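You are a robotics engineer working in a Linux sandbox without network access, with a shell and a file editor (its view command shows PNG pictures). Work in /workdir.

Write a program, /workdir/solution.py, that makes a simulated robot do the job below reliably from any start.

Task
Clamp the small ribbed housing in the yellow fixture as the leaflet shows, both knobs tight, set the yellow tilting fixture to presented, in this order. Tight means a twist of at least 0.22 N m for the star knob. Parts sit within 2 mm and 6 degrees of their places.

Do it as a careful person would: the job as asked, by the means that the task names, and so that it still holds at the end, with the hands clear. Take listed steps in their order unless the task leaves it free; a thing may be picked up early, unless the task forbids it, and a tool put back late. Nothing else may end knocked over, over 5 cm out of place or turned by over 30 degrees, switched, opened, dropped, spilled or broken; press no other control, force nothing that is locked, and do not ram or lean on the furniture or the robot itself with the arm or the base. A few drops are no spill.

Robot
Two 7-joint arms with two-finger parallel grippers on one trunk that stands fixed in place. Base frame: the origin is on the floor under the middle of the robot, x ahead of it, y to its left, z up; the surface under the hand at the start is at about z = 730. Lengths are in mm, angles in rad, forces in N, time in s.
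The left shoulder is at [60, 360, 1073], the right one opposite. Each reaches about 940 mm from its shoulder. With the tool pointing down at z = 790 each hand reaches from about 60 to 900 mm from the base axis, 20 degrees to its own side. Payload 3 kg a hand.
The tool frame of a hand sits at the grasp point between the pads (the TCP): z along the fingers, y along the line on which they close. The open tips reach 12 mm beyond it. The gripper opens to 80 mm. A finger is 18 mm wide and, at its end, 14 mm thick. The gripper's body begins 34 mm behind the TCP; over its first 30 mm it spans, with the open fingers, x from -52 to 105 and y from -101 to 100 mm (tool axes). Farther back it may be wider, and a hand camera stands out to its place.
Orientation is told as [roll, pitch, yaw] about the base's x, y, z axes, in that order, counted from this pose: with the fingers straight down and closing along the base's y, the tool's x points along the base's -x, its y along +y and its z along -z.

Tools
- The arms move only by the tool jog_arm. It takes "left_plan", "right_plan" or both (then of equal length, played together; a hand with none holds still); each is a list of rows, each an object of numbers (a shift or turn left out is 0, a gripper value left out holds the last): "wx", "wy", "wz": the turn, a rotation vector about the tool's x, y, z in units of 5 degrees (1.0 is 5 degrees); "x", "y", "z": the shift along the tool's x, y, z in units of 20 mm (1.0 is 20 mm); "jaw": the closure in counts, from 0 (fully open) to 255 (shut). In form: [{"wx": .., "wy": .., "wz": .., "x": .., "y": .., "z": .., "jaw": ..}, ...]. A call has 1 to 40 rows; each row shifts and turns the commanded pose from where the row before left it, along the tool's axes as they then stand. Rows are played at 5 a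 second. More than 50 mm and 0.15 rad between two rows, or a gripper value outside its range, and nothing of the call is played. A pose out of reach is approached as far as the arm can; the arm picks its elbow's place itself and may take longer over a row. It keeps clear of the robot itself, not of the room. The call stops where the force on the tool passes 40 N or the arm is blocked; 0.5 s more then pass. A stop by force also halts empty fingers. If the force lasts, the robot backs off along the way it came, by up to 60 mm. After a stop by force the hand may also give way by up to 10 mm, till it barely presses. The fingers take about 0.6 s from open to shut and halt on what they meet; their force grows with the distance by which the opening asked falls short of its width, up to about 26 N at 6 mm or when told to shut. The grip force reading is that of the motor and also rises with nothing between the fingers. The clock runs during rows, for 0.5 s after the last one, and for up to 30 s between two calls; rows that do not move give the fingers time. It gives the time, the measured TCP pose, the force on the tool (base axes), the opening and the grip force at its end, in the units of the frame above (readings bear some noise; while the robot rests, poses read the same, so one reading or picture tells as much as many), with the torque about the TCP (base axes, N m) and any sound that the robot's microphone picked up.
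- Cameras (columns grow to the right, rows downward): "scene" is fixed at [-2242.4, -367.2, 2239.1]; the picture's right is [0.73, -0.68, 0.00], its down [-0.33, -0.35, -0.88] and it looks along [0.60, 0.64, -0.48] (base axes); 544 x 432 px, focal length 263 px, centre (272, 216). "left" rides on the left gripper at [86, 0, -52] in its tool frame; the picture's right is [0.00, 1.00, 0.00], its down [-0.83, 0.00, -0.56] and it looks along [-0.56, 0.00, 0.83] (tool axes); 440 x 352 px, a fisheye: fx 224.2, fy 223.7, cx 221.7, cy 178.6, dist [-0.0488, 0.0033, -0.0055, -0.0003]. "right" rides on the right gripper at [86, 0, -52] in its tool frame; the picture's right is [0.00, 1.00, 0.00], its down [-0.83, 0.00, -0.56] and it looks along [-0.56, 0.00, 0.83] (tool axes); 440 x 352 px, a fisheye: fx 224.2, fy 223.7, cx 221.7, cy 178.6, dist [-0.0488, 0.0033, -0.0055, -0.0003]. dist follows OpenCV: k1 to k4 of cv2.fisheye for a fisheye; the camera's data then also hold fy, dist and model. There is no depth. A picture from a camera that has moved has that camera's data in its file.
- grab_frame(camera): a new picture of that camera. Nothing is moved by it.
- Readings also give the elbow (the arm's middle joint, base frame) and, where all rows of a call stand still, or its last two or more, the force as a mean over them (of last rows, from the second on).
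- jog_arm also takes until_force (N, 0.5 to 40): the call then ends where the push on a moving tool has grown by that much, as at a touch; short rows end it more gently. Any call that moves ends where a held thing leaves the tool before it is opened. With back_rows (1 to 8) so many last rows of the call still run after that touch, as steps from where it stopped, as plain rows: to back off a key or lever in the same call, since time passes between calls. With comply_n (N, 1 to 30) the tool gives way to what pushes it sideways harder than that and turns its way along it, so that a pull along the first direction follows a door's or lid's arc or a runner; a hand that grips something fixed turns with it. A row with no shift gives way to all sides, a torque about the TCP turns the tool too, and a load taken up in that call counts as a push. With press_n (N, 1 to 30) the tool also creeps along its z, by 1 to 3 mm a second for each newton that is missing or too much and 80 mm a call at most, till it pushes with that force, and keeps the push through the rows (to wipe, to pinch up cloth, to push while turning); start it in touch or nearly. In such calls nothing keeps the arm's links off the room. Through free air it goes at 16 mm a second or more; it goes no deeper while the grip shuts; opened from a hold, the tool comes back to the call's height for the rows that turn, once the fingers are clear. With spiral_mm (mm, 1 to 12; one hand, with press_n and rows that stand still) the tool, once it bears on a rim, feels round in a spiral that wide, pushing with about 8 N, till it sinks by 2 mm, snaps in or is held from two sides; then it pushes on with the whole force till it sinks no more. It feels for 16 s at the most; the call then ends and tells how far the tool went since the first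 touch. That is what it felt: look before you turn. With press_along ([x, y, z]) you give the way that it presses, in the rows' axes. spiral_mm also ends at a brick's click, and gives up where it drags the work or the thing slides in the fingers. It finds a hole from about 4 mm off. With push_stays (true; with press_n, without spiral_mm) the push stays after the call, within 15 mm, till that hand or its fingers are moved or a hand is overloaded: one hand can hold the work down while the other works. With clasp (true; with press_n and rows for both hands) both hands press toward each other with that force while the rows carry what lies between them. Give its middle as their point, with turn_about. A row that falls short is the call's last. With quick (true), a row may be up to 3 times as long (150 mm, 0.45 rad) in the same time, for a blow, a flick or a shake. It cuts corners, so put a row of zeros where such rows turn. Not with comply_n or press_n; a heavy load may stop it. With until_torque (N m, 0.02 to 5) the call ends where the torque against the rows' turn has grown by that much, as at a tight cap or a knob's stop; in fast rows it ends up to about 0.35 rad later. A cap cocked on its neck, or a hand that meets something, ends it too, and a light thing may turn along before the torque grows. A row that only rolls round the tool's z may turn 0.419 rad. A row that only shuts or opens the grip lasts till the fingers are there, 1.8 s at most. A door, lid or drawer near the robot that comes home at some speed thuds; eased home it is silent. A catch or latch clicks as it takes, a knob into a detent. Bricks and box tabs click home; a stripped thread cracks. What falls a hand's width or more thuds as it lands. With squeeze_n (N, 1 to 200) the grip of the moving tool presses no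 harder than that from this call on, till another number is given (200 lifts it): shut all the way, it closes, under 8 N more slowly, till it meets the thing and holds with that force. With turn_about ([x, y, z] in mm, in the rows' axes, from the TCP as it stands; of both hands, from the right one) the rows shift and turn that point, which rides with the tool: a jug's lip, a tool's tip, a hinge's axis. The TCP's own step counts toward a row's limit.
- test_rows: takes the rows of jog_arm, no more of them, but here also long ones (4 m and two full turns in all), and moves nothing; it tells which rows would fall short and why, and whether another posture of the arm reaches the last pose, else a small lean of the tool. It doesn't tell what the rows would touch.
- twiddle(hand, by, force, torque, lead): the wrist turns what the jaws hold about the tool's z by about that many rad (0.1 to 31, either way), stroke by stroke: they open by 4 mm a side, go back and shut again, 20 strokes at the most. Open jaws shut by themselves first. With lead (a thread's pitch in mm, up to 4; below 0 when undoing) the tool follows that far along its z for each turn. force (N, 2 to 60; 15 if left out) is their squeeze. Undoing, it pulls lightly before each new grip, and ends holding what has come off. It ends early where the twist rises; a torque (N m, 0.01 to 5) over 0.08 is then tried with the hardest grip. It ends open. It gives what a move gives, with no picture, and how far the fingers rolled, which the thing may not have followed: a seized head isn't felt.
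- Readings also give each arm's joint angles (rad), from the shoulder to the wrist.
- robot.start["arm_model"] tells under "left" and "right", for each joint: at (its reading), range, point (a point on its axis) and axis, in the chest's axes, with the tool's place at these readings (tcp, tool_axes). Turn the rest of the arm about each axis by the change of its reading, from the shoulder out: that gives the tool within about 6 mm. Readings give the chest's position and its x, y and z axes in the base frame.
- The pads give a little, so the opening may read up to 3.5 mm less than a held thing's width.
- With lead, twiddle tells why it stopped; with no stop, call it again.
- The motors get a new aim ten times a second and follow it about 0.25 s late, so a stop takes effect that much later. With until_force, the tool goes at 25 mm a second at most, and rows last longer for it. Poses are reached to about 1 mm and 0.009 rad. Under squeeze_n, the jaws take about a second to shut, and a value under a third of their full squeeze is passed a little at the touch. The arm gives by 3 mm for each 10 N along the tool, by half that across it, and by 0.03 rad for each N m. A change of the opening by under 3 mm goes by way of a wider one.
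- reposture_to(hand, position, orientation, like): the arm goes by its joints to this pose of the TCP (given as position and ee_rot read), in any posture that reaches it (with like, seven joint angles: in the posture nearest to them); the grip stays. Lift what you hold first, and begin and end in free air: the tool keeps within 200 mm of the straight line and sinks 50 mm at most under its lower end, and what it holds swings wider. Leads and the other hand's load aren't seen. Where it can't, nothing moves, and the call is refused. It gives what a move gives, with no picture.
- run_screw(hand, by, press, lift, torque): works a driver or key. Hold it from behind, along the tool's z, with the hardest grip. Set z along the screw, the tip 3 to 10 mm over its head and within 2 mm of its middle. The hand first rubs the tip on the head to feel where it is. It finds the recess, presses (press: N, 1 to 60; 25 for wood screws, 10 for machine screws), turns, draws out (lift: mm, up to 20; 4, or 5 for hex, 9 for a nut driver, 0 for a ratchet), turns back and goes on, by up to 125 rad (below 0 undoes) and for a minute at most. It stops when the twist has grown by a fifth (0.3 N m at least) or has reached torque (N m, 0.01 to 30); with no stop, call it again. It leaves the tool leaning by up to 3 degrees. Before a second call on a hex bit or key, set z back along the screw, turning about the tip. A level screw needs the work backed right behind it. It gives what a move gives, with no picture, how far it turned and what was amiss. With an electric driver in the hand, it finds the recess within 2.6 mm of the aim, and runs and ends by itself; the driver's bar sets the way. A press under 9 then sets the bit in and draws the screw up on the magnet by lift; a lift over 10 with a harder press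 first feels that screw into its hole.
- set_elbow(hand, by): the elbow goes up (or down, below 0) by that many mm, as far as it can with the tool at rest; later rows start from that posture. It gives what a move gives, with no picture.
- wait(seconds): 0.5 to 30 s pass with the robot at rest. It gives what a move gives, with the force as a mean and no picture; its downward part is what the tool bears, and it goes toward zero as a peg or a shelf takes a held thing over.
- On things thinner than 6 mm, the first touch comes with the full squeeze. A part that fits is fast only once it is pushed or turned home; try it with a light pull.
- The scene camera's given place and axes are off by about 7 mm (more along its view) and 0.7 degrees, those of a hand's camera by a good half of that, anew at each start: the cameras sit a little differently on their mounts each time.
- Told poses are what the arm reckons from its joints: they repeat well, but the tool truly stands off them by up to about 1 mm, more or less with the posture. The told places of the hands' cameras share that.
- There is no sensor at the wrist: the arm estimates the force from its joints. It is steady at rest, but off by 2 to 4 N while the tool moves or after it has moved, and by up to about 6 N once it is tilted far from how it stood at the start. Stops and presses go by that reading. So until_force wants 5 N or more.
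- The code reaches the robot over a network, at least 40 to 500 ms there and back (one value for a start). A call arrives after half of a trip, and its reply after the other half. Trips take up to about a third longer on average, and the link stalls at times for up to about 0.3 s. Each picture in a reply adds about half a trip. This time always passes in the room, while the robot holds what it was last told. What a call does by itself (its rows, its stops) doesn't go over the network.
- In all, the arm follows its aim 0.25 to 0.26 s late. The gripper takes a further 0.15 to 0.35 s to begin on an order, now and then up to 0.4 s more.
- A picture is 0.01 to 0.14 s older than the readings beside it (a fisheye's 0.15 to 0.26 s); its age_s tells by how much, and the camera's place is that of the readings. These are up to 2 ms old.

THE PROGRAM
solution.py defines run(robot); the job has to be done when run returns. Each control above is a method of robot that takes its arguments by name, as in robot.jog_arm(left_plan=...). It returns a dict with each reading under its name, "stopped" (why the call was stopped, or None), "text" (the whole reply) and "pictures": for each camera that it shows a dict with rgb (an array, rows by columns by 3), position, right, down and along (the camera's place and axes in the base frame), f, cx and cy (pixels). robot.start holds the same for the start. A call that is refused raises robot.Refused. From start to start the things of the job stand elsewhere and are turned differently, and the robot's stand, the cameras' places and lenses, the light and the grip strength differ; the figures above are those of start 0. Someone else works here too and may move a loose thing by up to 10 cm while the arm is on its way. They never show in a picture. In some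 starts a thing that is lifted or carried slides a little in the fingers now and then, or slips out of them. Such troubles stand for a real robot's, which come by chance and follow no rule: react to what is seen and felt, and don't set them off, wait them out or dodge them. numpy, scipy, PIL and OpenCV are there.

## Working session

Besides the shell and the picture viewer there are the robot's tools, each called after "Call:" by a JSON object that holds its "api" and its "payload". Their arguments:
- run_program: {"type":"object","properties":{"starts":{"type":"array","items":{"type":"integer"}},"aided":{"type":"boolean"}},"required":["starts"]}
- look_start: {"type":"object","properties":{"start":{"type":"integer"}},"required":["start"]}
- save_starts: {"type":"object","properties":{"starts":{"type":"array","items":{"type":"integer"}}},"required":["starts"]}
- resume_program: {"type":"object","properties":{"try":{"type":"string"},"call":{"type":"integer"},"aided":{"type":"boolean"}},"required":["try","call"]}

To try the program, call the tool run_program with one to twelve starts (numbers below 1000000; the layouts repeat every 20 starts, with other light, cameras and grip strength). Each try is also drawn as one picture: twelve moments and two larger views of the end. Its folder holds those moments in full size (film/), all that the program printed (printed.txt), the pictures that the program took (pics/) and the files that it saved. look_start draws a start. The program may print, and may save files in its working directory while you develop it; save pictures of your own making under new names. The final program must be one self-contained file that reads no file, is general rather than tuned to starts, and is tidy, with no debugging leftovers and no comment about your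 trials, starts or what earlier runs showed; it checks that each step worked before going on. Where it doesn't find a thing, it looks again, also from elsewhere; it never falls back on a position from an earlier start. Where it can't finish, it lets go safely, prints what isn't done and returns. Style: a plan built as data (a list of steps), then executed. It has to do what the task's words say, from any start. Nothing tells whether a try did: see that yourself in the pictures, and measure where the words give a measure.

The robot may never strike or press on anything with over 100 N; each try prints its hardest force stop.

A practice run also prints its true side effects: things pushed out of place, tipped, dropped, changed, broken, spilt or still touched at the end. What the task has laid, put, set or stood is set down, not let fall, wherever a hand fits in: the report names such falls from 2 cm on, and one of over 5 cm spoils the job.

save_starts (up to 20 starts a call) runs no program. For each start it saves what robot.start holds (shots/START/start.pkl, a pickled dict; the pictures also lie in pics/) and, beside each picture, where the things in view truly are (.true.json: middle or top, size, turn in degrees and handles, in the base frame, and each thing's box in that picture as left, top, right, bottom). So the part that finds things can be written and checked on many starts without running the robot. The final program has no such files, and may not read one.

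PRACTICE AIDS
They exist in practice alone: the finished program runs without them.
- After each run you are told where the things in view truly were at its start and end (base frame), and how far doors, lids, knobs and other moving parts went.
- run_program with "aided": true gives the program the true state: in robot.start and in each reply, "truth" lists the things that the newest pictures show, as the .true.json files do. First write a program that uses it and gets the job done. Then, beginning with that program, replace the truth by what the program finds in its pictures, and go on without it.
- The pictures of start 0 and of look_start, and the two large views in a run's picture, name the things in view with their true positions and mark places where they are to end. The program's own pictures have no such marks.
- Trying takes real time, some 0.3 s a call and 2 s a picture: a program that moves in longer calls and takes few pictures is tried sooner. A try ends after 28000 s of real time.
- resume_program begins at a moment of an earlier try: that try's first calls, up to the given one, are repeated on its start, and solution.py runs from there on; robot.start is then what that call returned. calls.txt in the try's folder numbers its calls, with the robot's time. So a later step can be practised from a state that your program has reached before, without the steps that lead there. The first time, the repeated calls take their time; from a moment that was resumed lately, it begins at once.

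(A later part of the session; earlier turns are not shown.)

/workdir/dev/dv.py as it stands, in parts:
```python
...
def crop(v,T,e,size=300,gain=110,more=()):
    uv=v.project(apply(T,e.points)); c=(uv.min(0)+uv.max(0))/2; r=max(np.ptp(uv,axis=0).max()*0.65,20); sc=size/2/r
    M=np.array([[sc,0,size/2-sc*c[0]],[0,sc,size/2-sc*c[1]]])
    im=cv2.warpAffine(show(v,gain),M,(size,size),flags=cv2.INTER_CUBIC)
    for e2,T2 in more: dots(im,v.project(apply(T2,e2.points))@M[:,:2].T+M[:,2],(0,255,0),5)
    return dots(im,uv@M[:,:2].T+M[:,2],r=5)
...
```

```bash
cd /workdir; sed -n 1,500p solution.py
```

```text
"""Clamp the ribbed housing in the yellow tilting fixture, then tilt it to "presented".

The job is the list PLAN at the end of this file. Lengths are in mm and angles in
degrees; a pose is a 4x4 matrix in the base frame unless it is said otherwise.
"""
import functools
import itertools
import math
from collections import Counter, namedtuple

import cv2
import numpy as np
from scipy.spatial.transform import Rotation

TABLE = 730.0
LOOSE_HEIGHT = 48.0
UP = np.array([0.0, 0.0, 1.0])


class Trouble(Exception):
    """Something did not go as planned; the text says what."""


class Slip(Trouble):
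    """A part has left the fingers."""


def succeeds(action, *arguments):
    """Whether an action goes through. A trouble, or a fit that breaks down, is reported."""
    try:
        action(*arguments)
    except (Trouble, ValueError, IndexError, cv2.error) as trouble:
        print(f"  trouble: {trouble}")
        return False
    return True


# ---------------------------------------------------------------- geometry

def frame(at=(0, 0, 0), turn=(0, 0, 0)):
    """A pose from a position and a rotation vector."""
    pose = np.eye(4)
    pose[:3, :3] = Rotation.from_rotvec(np.asarray(turn, float), degrees=True).as_matrix()
    pose[:3, 3] = at
    return pose


def flat(x, y, z, yaw=0.0):
    return frame((x, y, z), (0, 0, yaw))


def nudge(six):
    return frame(six[:3], six[3:6])


def inverse(pose):
    return np.linalg.inv(pose)


def apply(pose, points):
    return np.asarray(points, float) @ pose[:3, :3].T + pose[:3, 3]


def shifted(pose, by):
    return frame(by) @ pose


def raised(pose, height):
    return shifted(pose, height * UP)


def turn_of(pose):
    return Rotation.from_matrix(pose[:3, :3]).as_rotvec(degrees=True)


def yaw_of(pose):
    return math.degrees(math.atan2(pose[1, 0] - pose[0, 1], pose[0, 0] + pose[1, 1]))


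def apart(a, b):
    """The distance and the angle between two poses."""
    step = inverse(a) @ b
    return np.linalg.norm(step[:3, 3]), np.linalg.norm(turn_of(step))


def distance_between(a, b):
    """How far apart two poses are as seen from above."""
    return np.linalg.norm(a[:2, 3] - b[:2, 3])


def wrapped(angle, period=360.0):
    return (angle + period / 2) % period - period / 2


def unit(vectors):
    vectors = np.asarray(vectors, float)
    return vectors / np.maximum(np.linalg.norm(vectors, axis=-1, keepdims=True), 1e-9)


class Box:
    """A solid box, given by its extents in a frame; its upright edges may be rounded."""

    def __init__(self, x, y, z, corner=0.0, pose=np.eye(4)):
        self.extents, self.corner, self.pose = (x, y, z), corner, pose
        low, high = np.sort(np.array([x, y, z], float)).T
        self.half = (high - low) / 2
        self.middle = pose @ frame((low + high) / 2)
        self.into = inverse(self.middle)

    def at(self, pose):
        return Box(*self.extents, self.corner, pose @ self.pose)

    def distance(self, points):
        out = np.abs(apply(self.into, points)) - self.half
        x, y = out[..., 0] + self.corner, out[..., 1] + self.corner
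        side = np.hypot(np.maximum(x, 0), np.maximum(y, 0)) + np.minimum(np.maximum(x, y), 0)
        side, top = side - self.corner, out[..., 2]
        return (np.hypot(np.maximum(side, 0), np.maximum(top, 0))
                + np.minimum(np.maximum(side, top), 0))

    def hides(self, eye, points, grown=0.0):
        """Which points the box hides from the eye."""
        start = apply(self.into, eye)
        ray = apply(self.into, points) - start + 1e-9
        half = self.half + grown
        a, b = (-half - start) / ray, (half - start) / ray
        enter, leave = np.minimum(a, b).max(-1), np.maximum(a, b).min(-1)
        return (enter < leave) & (enter < 1) & (leave > 0)

    def balls(self, radius):
        """Rows (x, y, z, radius) of balls that fill the box."""
        radius = min(radius, self.half.min())
        axes = [np.linspace(-room, room, 1 + math.ceil(room / (0.7 * radius)))
                for room in self.half - radius]
        centres = apply(self.middle, list(itertools.product(*axes)))
        return np.c_[centres, np.full(len(centres), radius)]


def post(x, y, radius, z):
    return Box((x - radius, x + radius), (y - radius, y + radius), z, radius)


def placed(boxes, pose):
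    return [box.at(pose) for box in boxes]


def circle(x, y, radius):
    """A closed outline, counter-clockwise; reversed, an outline stands for a hole."""
    angle = np.linspace(0, 2 * np.pi, 48, endpoint=False)
    return np.c_[x + radius * np.cos(angle), y + radius * np.sin(angle)]


def oblong(x, y, corner=0.01):
    ring = circle(0, 0, corner)
    quarters = [np.roll(ring, -12 * i, 0)[:13] for i in range(4)]
    xs, ys = (x[1] - corner, x[0] + corner), (y[1] - corner, y[0] + corner)
    centres = [(xs[0], ys[0]), (xs[1], ys[0]), (xs[1], ys[1]), (xs[0], ys[1])]
    return np.vstack([quarter + centre for quarter, centre in zip(quarters, centres)])


def mirrored(upper):
    """A closed outline from its half with y > 0, listed from +x to -x."""
    upper = np.asarray(upper, float)
    return np.vstack([upper, upper[::-1] * [1, -1]])


class Edges:
    """Points on the rims of a model, with what is needed to find them in a picture.

    `cap` and `wall` are the normals of the two faces that meet in a rim. `tint` is the colour
    that the inside of an outline has more of than its outside; zero stands for any change.
    """

    def __init__(self, table):
        self.table = table
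        self.points, self.along, self.cap, self.wall, self.tint = np.split(table, 5, axis=1)

    def __add__(self, other):
        return Edges(np.vstack([self.table, other.table]))

    def __getitem__(self, which):
        return Edges(self.table[which])

    def __len__(self):
        return len(self.table)

    def at(self, pose):
        directions = [column @ pose[:3, :3].T for column in (self.along, self.cap, self.wall)]
        return Edges(np.hstack([apply(pose, self.points), *directions, self.tint]))


def rim(outline, z, cap=1, tint=(0, 0, 0), printed=False, spacing=2.0):
    """Edges along an outline: the top (cap 1) or bottom (cap -1) of a wall, or a printed line."""
    ring = np.vstack([outline, outline[:1]])
    run = np.r_[0, np.cumsum(np.linalg.norm(np.diff(ring, axis=0), axis=1))]
    count = max(12, round(run[-1] / spacing))
    where = (np.arange(count) + 0.5) * run[-1] / count

    def at(lengths):
        xy = [np.interp(lengths % run[-1], run, column) for column in ring.T]
        return np.c_[xy[0], xy[1], np.full(count, z)]

    along = unit(at(where + 0.6) - at(where - 0.6))
    wall = np.cross(along, UP) * (not printed)
    return Edges(np.c_[at(where), along, np.tile(cap * UP, (count, 1)), wall,
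                       np.tile(tint, (count, 1))])


def prism(outline, bottom, top, **look):
    return rim(outline, top, 1, **look) + rim(outline, bottom, -1, **look)


# ---------------------------------------------------------------- the hand

POINTING_DOWN = frame(turn=(0, 180, 0))
CAMERA = frame((86.3, 0, -52.5), (0, -34.25, 0)) @ frame(turn=(0, 0, 90))
IMAGE_CIRCLE = 230.0
FAINT = 0.035
FULLY_OPEN = 80.0


def fingers(width):
    """The two fingers in the tool's frame."""
    inner = width / 2
    return [box for side in (1, -1) for box in (
        Box((-9, 9), (side * inner, side * (inner + 14)), (-6, 12)),
        Box((-10, 10), (side * (inner + 3), side * (inner + 22)), (-20, -6)),
        Box((-11, 11), (side * (inner + 3), side * (inner + 27)), (-36, -20)))]


def palm():
    return [Box((-17, 17), (-102, 102), (-66, -34)), Box((-32, 32), (-102, 102), (-100, -60))]


def body_balls():
    """Balls that fill the hand without its fingers, and the wrist."""
    block = Box((-53, -24), (-16, 16), (-83, -44))
    camera = [Box((72, 107), (-16, 16), (-82, -37)), Box((20, 90), (-12, 12), (-100, -60))]
    wrist = [(0, 0, -135, 47), (-39, 39, -132, 26), (0, 0, -175, 49), (0, 0, -215, 52)]
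    return np.vstack([box.balls(16) for box in palm() + camera] + [block.balls(9), wrist])


BODY_BALLS = body_balls()


@functools.cache
def hand_balls(width):
    return np.vstack([BODY_BALLS] + [box.balls(7) for box in fingers(width)])


# ---------------------------------------------------------------- the fixture
# Its frame lies on the table under the middle of the tilting axis; y runs along that axis.

YELLOW = np.array([0.6, 0.4, -1.0])
WHITE = np.array([1.0, 1.0, 1.0]) / 3
PLATE_TOP, PAD_TOP, PIN_TOP, HEEL_TOP, STUD_TOP = 56.0, 60.0, 75.0, 104.0, 128.0
STUD_Y = 80.0
LEVER = frame((0, -153, 68))
LEVER_REST, LEVER_TRAVEL, LEVER_GRIP = 20.0, 40.0, 106.0


def lever(angle):
    """The lever's frame, z along its rod, when the plate is tilted by this angle."""
    return LEVER @ frame(turn=(0, LEVER_REST - angle, 0))


def tilted(angle):
    """Where the plate, and all that it carries, goes when it is tilted by this angle."""
    return lever(angle) @ inverse(lever(0))


def both_sides(make):
    return [box for side in (1, -1) for box in make(side)]


PLATE = Box((-52, 52), (-120, 120), (46, PLATE_TOP))
ON_PLATE = [post(0, 30, 5.5, (PAD_TOP, PIN_TOP)), post(0, -27, 8.5, (PAD_TOP, PIN_TOP)),
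            Box((38, 51), (-22.5, 22.5), (PLATE_TOP, 66))] + both_sides(lambda side: [
                post(0, side * STUD_Y, 4.5, (PLATE_TOP, STUD_TOP)),
                Box((-18, 18), (side * 98, side * 120.5), (PLATE_TOP, 112)),
                Box((-11, 22), (-8, 8), (PLATE_TOP, 77), 5, flat(35, side * 65, 0, side * 53))])
STAND = [Box((-89, 65), (-166, 166), (0, 10)), Box((-16, 16), (-166, -133), (52, 84))]
STAND += both_sides(lambda side: [Box((-46, 46), (side * 122, side * 135), (9, 45)),
                                  Box((-28, 28), (side * 122, side * 135), (45, 91))])
LEVER_PARTS = [post(0, 0, 6, (0, 72)), post(0, 0, 11, (71, 122))]
# This job's stretch of the table; what lies beyond it belongs to the next workplace.
WORK_ZONE = Box((-350, 330), (-385, 395), (-1, 1))
# The roller rack that stands beside the table, within reach of the left elbow.
RACK = Box((0, 1000), (0, 400), (0, 297), pose=flat(-385, 470, 0, 44))


def plate_edges():
    bare = dict(tint=-YELLOW, spacing=2.0)
    edges = prism(oblong((-52, 52), (-120, 120)), 46.8, PLATE_TOP, tint=YELLOW, spacing=3.0)
    edges = edges[(edges.points[:, 0] < 50) | (np.abs(edges.points[:, 1]) > 88)]
    for x, y, radius in ((0, 30, 11.9), (0, -27, 14.9), (19, 0, 3.5), (-19, 0, 3.5)):
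        edges += prism(circle(x, y, radius), PLATE_TOP - 0.3, PAD_TOP + 1, **bare)
    for x, y in itertools.product((38, -38), (110, -110)):
        edges += rim(circle(x, y, 3.9), PLATE_TOP + 0.7, printed=True, **bare)
    return edges + rim(oblong((-47.8, -39.7), (-19.5, 19.5)), PLATE_TOP + 0.2, printed=True, **bare)


PLATE_EDGES = plate_edges()
LABEL_EDGES = rim(oblong((-84.2, -63.4), (-155.6, 155.6)), 10.4,
                  printed=True, tint=WHITE, spacing=5.0)
FIXTURE_EDGES = PLATE_EDGES + LABEL_EDGES
FIXTURE_BLOCKERS = ([Box((-51, 51), (-119, 119), (48, PLATE_TOP - 1))] + ON_PLATE + STAND[1:]
                    + placed(LEVER_PARTS, lever(0)))


def fixture_boxes(pose):
    return placed([PLATE, *ON_PLATE, *STAND, *placed(LEVER_PARTS, lever(0))], pose)


# ---------------------------------------------------------------- the leaflets
# A leaflet stands as a tent; its frame lies under the middle of the foot of its printed face.

LEAFLET_HALF_WIDTH, LEAFLET_SLOPE = 210.0, 282.0
LEAFLET_FACE = frame(turn=(0, -70, 0))
LEAFLET_BACK = frame((188, 0, 0), (0, -110, 0))
LEAFLET_SIDES = (-LEAFLET_HALF_WIDTH, LEAFLET_HALF_WIDTH)
LEAFLET_EDGES = rim(oblong((0, LEAFLET_SLOPE), LEAFLET_SIDES), 0,
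                    printed=True, tint=WHITE, spacing=8.0)
LEAFLET = [Box((0, LEAFLET_SLOPE), LEAFLET_SIDES, (-3, 3), pose=LEAFLET_FACE),
           Box((0, LEAFLET_SLOPE), LEAFLET_SIDES, (-3, 3), pose=LEAFLET_BACK)]


# ---------------------------------------------------------------- the loose parts
# A part's frame lies in the middle of its underside, with x along its length.

# `walls` hide some of the edges, `boxes` enclose the part, and `touches` are points on its top.
# A part that has fallen over is a kind of its own, of the same name, with a `righting`.
Kind = namedtuple(
    "Kind", "name height period edges walls boxes grip_height grips touches look righting",
    defaults=[None])
# The part is set down turned by a rotation vector. The jaws then go to their `opening`, and the
# hand through the (y, z) shifts of `shove`, so that a finger tips the part over. Where there is
# no room to grip it, a fingertip can tip it in the direction of one of its `strokes`.
Righting = namedtuple("Righting", "turn strokes opening shove", defaults=[(), None, ()])
# The least score of a kind's outline, and its brightness and yellowness against the table's.
Look = namedtuple("Look", "score shade yellow")
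# A grip that is not `square` serves only to bring a part out of a tight place.
Grip = namedtuple("Grip", "x yaw width square")
Thing = namedtuple("Thing", "kind pose")


def merged(*outlines, without=()):
    """The outline round several shapes, with some others cut away."""
    canvas = np.zeros((1400, 1400), np.uint8)
    for value, shapes in ((1, outlines), (0, without)):
        for shape in shapes:
            cv2.fillPoly(canvas, [np.round(shape * 10 + 700).astype(np.int32)], value)
    contour = max(cv2.findContours(canvas, cv2.RETR_EXTERNAL, cv2.CHAIN_APPROX_NONE)[0], key=len)
    return (contour[::-4, 0] - 700) / 10


def hull(*outlines):
    return cv2.convexHull(np.vstack(outlines).astype(np.float32))[:, 0].astype(float)


def housing():
    """Open side up; +x is the end with the big bore."""
    holes = [(x, side * y) for x, y in ((-14, 22.5), (40, 21.5)) for side in (1, -1)]
    bosses = [circle(x, y, 5.8) for x, y in holes]
    tabs = mirrored([(61, 11.7), (50, 13.6), (-50, 13.6), (-61, 11.7)])
    outside = merged(hull(circle(-30, 0, 25), circle(27, 0, 28.3)), tabs)
    inside = merged(hull(circle(-30, 0, 19), circle(27, 0, 22.5)), without=bosses)
    edges = rim(outside, 44) + rim(inside[::-1], 44)
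    for x, y in holes:
        edges += rim(circle(x, y, 2.3)[::-1], 44)
    for x, bore, boss in ((27, 9, 16), (-30, 6, 13)):
        edges += rim(circle(x, 0, bore)[::-1], 11) + rim(circle(x, 0, boss), 11)
    walls = both_sides(lambda side: [Box((-45, 45), (side * 20, side * 26), (11, 43)),
                                     Box((side * 47, side * 58), (-22, 22), (11, 43))])
    boxes = [Box((-55, 55), (-28, 28), (0, 44), 24), Box((-61, 61), (-13, 13), (30, 44))]
    grips = [Grip(0, 0, 55, True), Grip(0, 180, 55, True)]
    grips += [Grip(x, yaw, 12, False) for x in (55, -55) for yaw in (90, 270)]
    touches = [(55, 0, 44), (-55, 0, 44), (0, 23.5, 44), (0, -23.5, 44)]
    return Kind("housing", 44, 360, edges, walls, boxes, 33, grips, touches,
                Look(0.48, (0.5, 9), (-9, 0.35)))


def strap():
    edges = prism(oblong((-29.65, 29.65), (-10.9, 10.9), 4.1), 0.9, 9.1, spacing=1.5)
    edges += prism(circle(0, 0, 4.45)[::-1], 0.9, 9.1, spacing=1.5)
    walls = both_sides(lambda side: [Box((-27, 27), (side * 4.8, side * 10), (1.4, 8.6)),
                                     Box((side * 4.8, side * 28), (-9, 9), (1.4, 8.6))])
    grips = []
    for yaw in range(0, 360, 15):
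        along, across, _ = apply(flat(0, 0, 0, -yaw), edges.points).T
        grips.append(Grip(0, yaw, round(2 * across[np.abs(along) < 10].max()), yaw % 180 == 0))
    touches = list(itertools.product((22, 11, -11, -22), (4, -4), [10]))
    boxes = [Box((-30, 30), (-11, 11), (0, 10), 4)]
    return Kind("strap", 10, 180, edges, walls, boxes, 9, grips, touches,
                Look(0.55, (0.5, 9), (0.2, 9)))


def knob():
    angle = np.linspace(0, 2 * np.pi, 180, endpoint=False)
    radius = 16.35 - 1.77 * np.cos(6 * angle) - 0.2 * np.cos(12 * angle)
    star = np.c_[radius * np.cos(angle), radius * np.sin(angle)]
    hub, bore = circle(0, 0, 8), circle(0, 0, 4.1)[::-1]
    edges = prism(star, 8.9, 21, spacing=1.2) + rim(bore, 21, spacing=1.0)
    edges += rim(hub, 0, -1, spacing=1.2) + rim(bore, 0, -1, spacing=1.2)
    grips = [Grip(0, yaw, 34, True) for yaw in range(0, 360, 10)]
    walls = [Box((-14.5, 14.5), (-6, 6), (9.4, 20.5), pose=flat(0, 0, 0, yaw))
             for yaw in (30, 90, 150)]
    walls += [Box((-5.2, 5.2), (-5.2, 5.2), (0.5, 10))]
    touches = [(*point, 21) for point in circle(0, 0, 10)[::4]]
    return Kind("knob", 21, 60, edges, walls, [post(0, 0, 17.5, (0, 21))], 17, grips, touches,
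                Look(0.47, (0, 0.85), (-9, 0.3)))


HOUSING, STRAP, KNOB = housing(), strap(), knob()
STOCK = {HOUSING.name: 1, STRAP.name: 2, KNOB.name: 2}


def radius_of(kind):
    return np.linalg.norm(kind.edges.points[:, :2], axis=1).max()


def resting(kind, turn):
    """A part's pose when it is turned and lowered on to the table, its grip over the origin."""
    x, y, _ = apply(turn, (0, 0, kind.grip_height))
    return frame((-x, -y, -apply(turn, kind.edges.points)[:, 2].min())) @ turn


def fallen(kind, turn, period, grip_height, grips, touches, righting):
    """The kind that a part becomes when it has fallen over by a turn."""
    pose = resting(kind, turn)
    edges = kind.edges.at(pose)
    return Kind(kind.name, edges.points[:, 2].max(), period, edges, placed(kind.walls, pose),
                placed(kind.boxes, pose), grip_height, grips, apply(pose, touches), kind.look,
                righting)


def grips_across(width, yaws=(0, 180)):
    return [Grip(0, yaw, width, True) for yaw in yaws]


def fallen_housings():
    """On either side."""
    underside = rim(hull(circle(-30, 0, 25), circle(27, 0, 28.3)), 0, -1)
    underside += rim(circle(27, 0, 9)[::-1], 0, -1) + rim(circle(-30, 0, 6)[::-1], 0, -1)
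    case = HOUSING._replace(edges=HOUSING.edges + underside, grip_height=22,
                            walls=[*HOUSING.walls, Box((-45, 45), (-20, 20), (1, 10))])
    righting = Righting((-42, 0, 0), (), 60, [(45, 0)])
    return [fallen(case, frame(turn=(90, 0, 0)) @ flat(0, 0, 0, yaw), 360, 47, grips_across(44),
                   [(x, side * 26.6, 22) for x in (-20, 0, 20)], righting)
            for side, yaw in ((1, 3.3), (-1, 176.7))]


def fallen_straps():
    """On a long edge."""
    righting = Righting((0, 0, 0), [(0, 1, 0), (0, -1, 0)], 80, [(35, 8), (42, 12), (52, 12)])
    return [fallen(STRAP._replace(grip_height=5), frame(turn=(90, 0, 0)), 180, 15, grips_across(10),
                   [(x, 11, 5) for x in (-20, -10, 10, 20)], righting)]


def fallen_knobs():
    """Leaning on the hub and the star, standing on the star's rim, or upside down."""
    kinds = []
    for yaw in range(0, 60, 15):
        rolled = flat(0, 0, 0, yaw)
        side = apply(inverse(rolled), [(-15.5, y, 15) for y in (-4, 0, 4)])
        kinds += [fallen(KNOB, frame(turn=(0, lean, 0)) @ rolled, 360, 17, grips_across(34),
                         touches, Righting((0, back, 0), [(-1, 0, 0)]))
                  for lean, touches, back in ((41, KNOB.touches, -41), (90, side, -70))]
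    under = [(*point, 8.9) for point in circle(0, 0, 12)[4::8]]
    return kinds + [fallen(KNOB, POINTING_DOWN, 60, 9, grips_across(34, range(0, 360, 60)),
                           under, Righting((0, -74, 0)))]


KINDS = [HOUSING, STRAP, KNOB, *fallen_housings(), *fallen_straps(), *fallen_knobs()]

# A seat is a part's place in the fixture's frame. `turns` are the yaws that the part may have
# there; `lead` is how far above it the part first meets its pin or stud.
Seat = namedtuple("Seat", "name kind place turns lead")
KNOB_TIGHT, KNOB_STARTED, THREAD_PITCH = HEEL_TOP + STRAP.height, STUD_TOP - 7, 1.25
ON_PINS = Seat("the housing", HOUSING, (0, 0, PAD_TOP), (-90,), PIN_TOP - PAD_TOP)
LEFT_STRAP, RIGHT_STRAP = (
    Seat(f"the {side} strap", STRAP, (0, y, HEEL_TOP), (-90, 90), STUD_TOP - HEEL_TOP)
    for side, y in (("left", STUD_Y), ("right", -STUD_Y)))
LEFT_KNOB, RIGHT_KNOB = (
    Seat(f"the {side} knob", KNOB, (0, y, KNOB_STARTED), range(0, 360, 15), STUD_TOP - KNOB_STARTED)
    for side, y in (("left", STUD_Y), ("right", -STUD_Y)))


def boxes_of(things):
    return [box for thing in things for box in placed(thing.kind.boxes, thing.pose)]


# ---------------------------------------------------------------- pictures

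def edge_directions(colours):
    """For each cell, the direction of its edge as a doubled angle; shorter for a faint edge."""
    smooth = cv2.GaussianBlur(np.sqrt(np.maximum(colours, 0)), (0, 0), 0.6)
    dx, dy = np.gradient(smooth, axis=(0, 1))
    xx, yy, xy = (dx * dx).mean(-1), (dy * dy).mean(-1), (dx * dy).mean(-1)
    return np.stack([xx - yy, 2 * xy], axis=-1) / (xx + yy + 0.015 ** 2)[..., None]
```

```bash
cd /workdir; cmp solution.py runs/050_start412/solution.py && cmp solution.py runs/049_start301/solution.py && echo same; grep -c "^Done" runs/049_*/printed.txt runs/050_*/printed.txt | grep -c ":1"; grep trouble runs/049_*/printed.txt runs/050_*/printed.txt; python - <<'EOF'
from PIL import Image
import glob
tiles=[]
for r in sorted(glob.glob('runs/050_*')):
    f=sorted(glob.glob(r+'/pics/*.png'))[-1]
    im=Image.open(f).convert('RGB'); tiles.append(im.crop((60,80,380,260)))
W=Image.new('RGB',(320*4,180*3))
for i,t in enumerate(tiles): W.paste(t,(320*(i%4),180*(i//4)))
W.save('dev/b.png')
EOF
```

```text
same
24
runs/049_start303/printed.txt:  trouble: something slipped from the left hand
runs/049_start310/printed.txt:  trouble: something slipped from the right hand
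runs/049_start315/printed.txt:  trouble: the right fingertip misses the knob
runs/049_start316/printed.txt:  trouble: something slipped from the right hand
runs/049_start316/printed.txt:  trouble: something slipped from the right hand
runs/049_start318/printed.txt:  trouble: something slipped from the right hand
runs/049_start319/printed.txt:  trouble: the right hand closed to 0 mm on the strap
runs/050_start201/printed.txt:  trouble: something slipped from the left hand
```

View /workdir/dev/b.png

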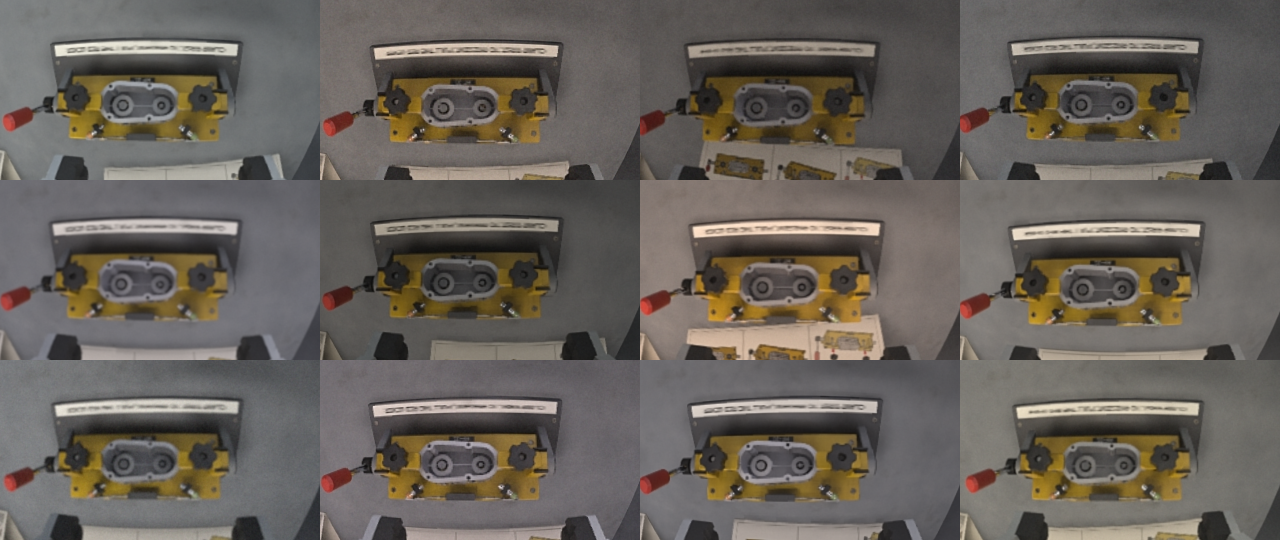

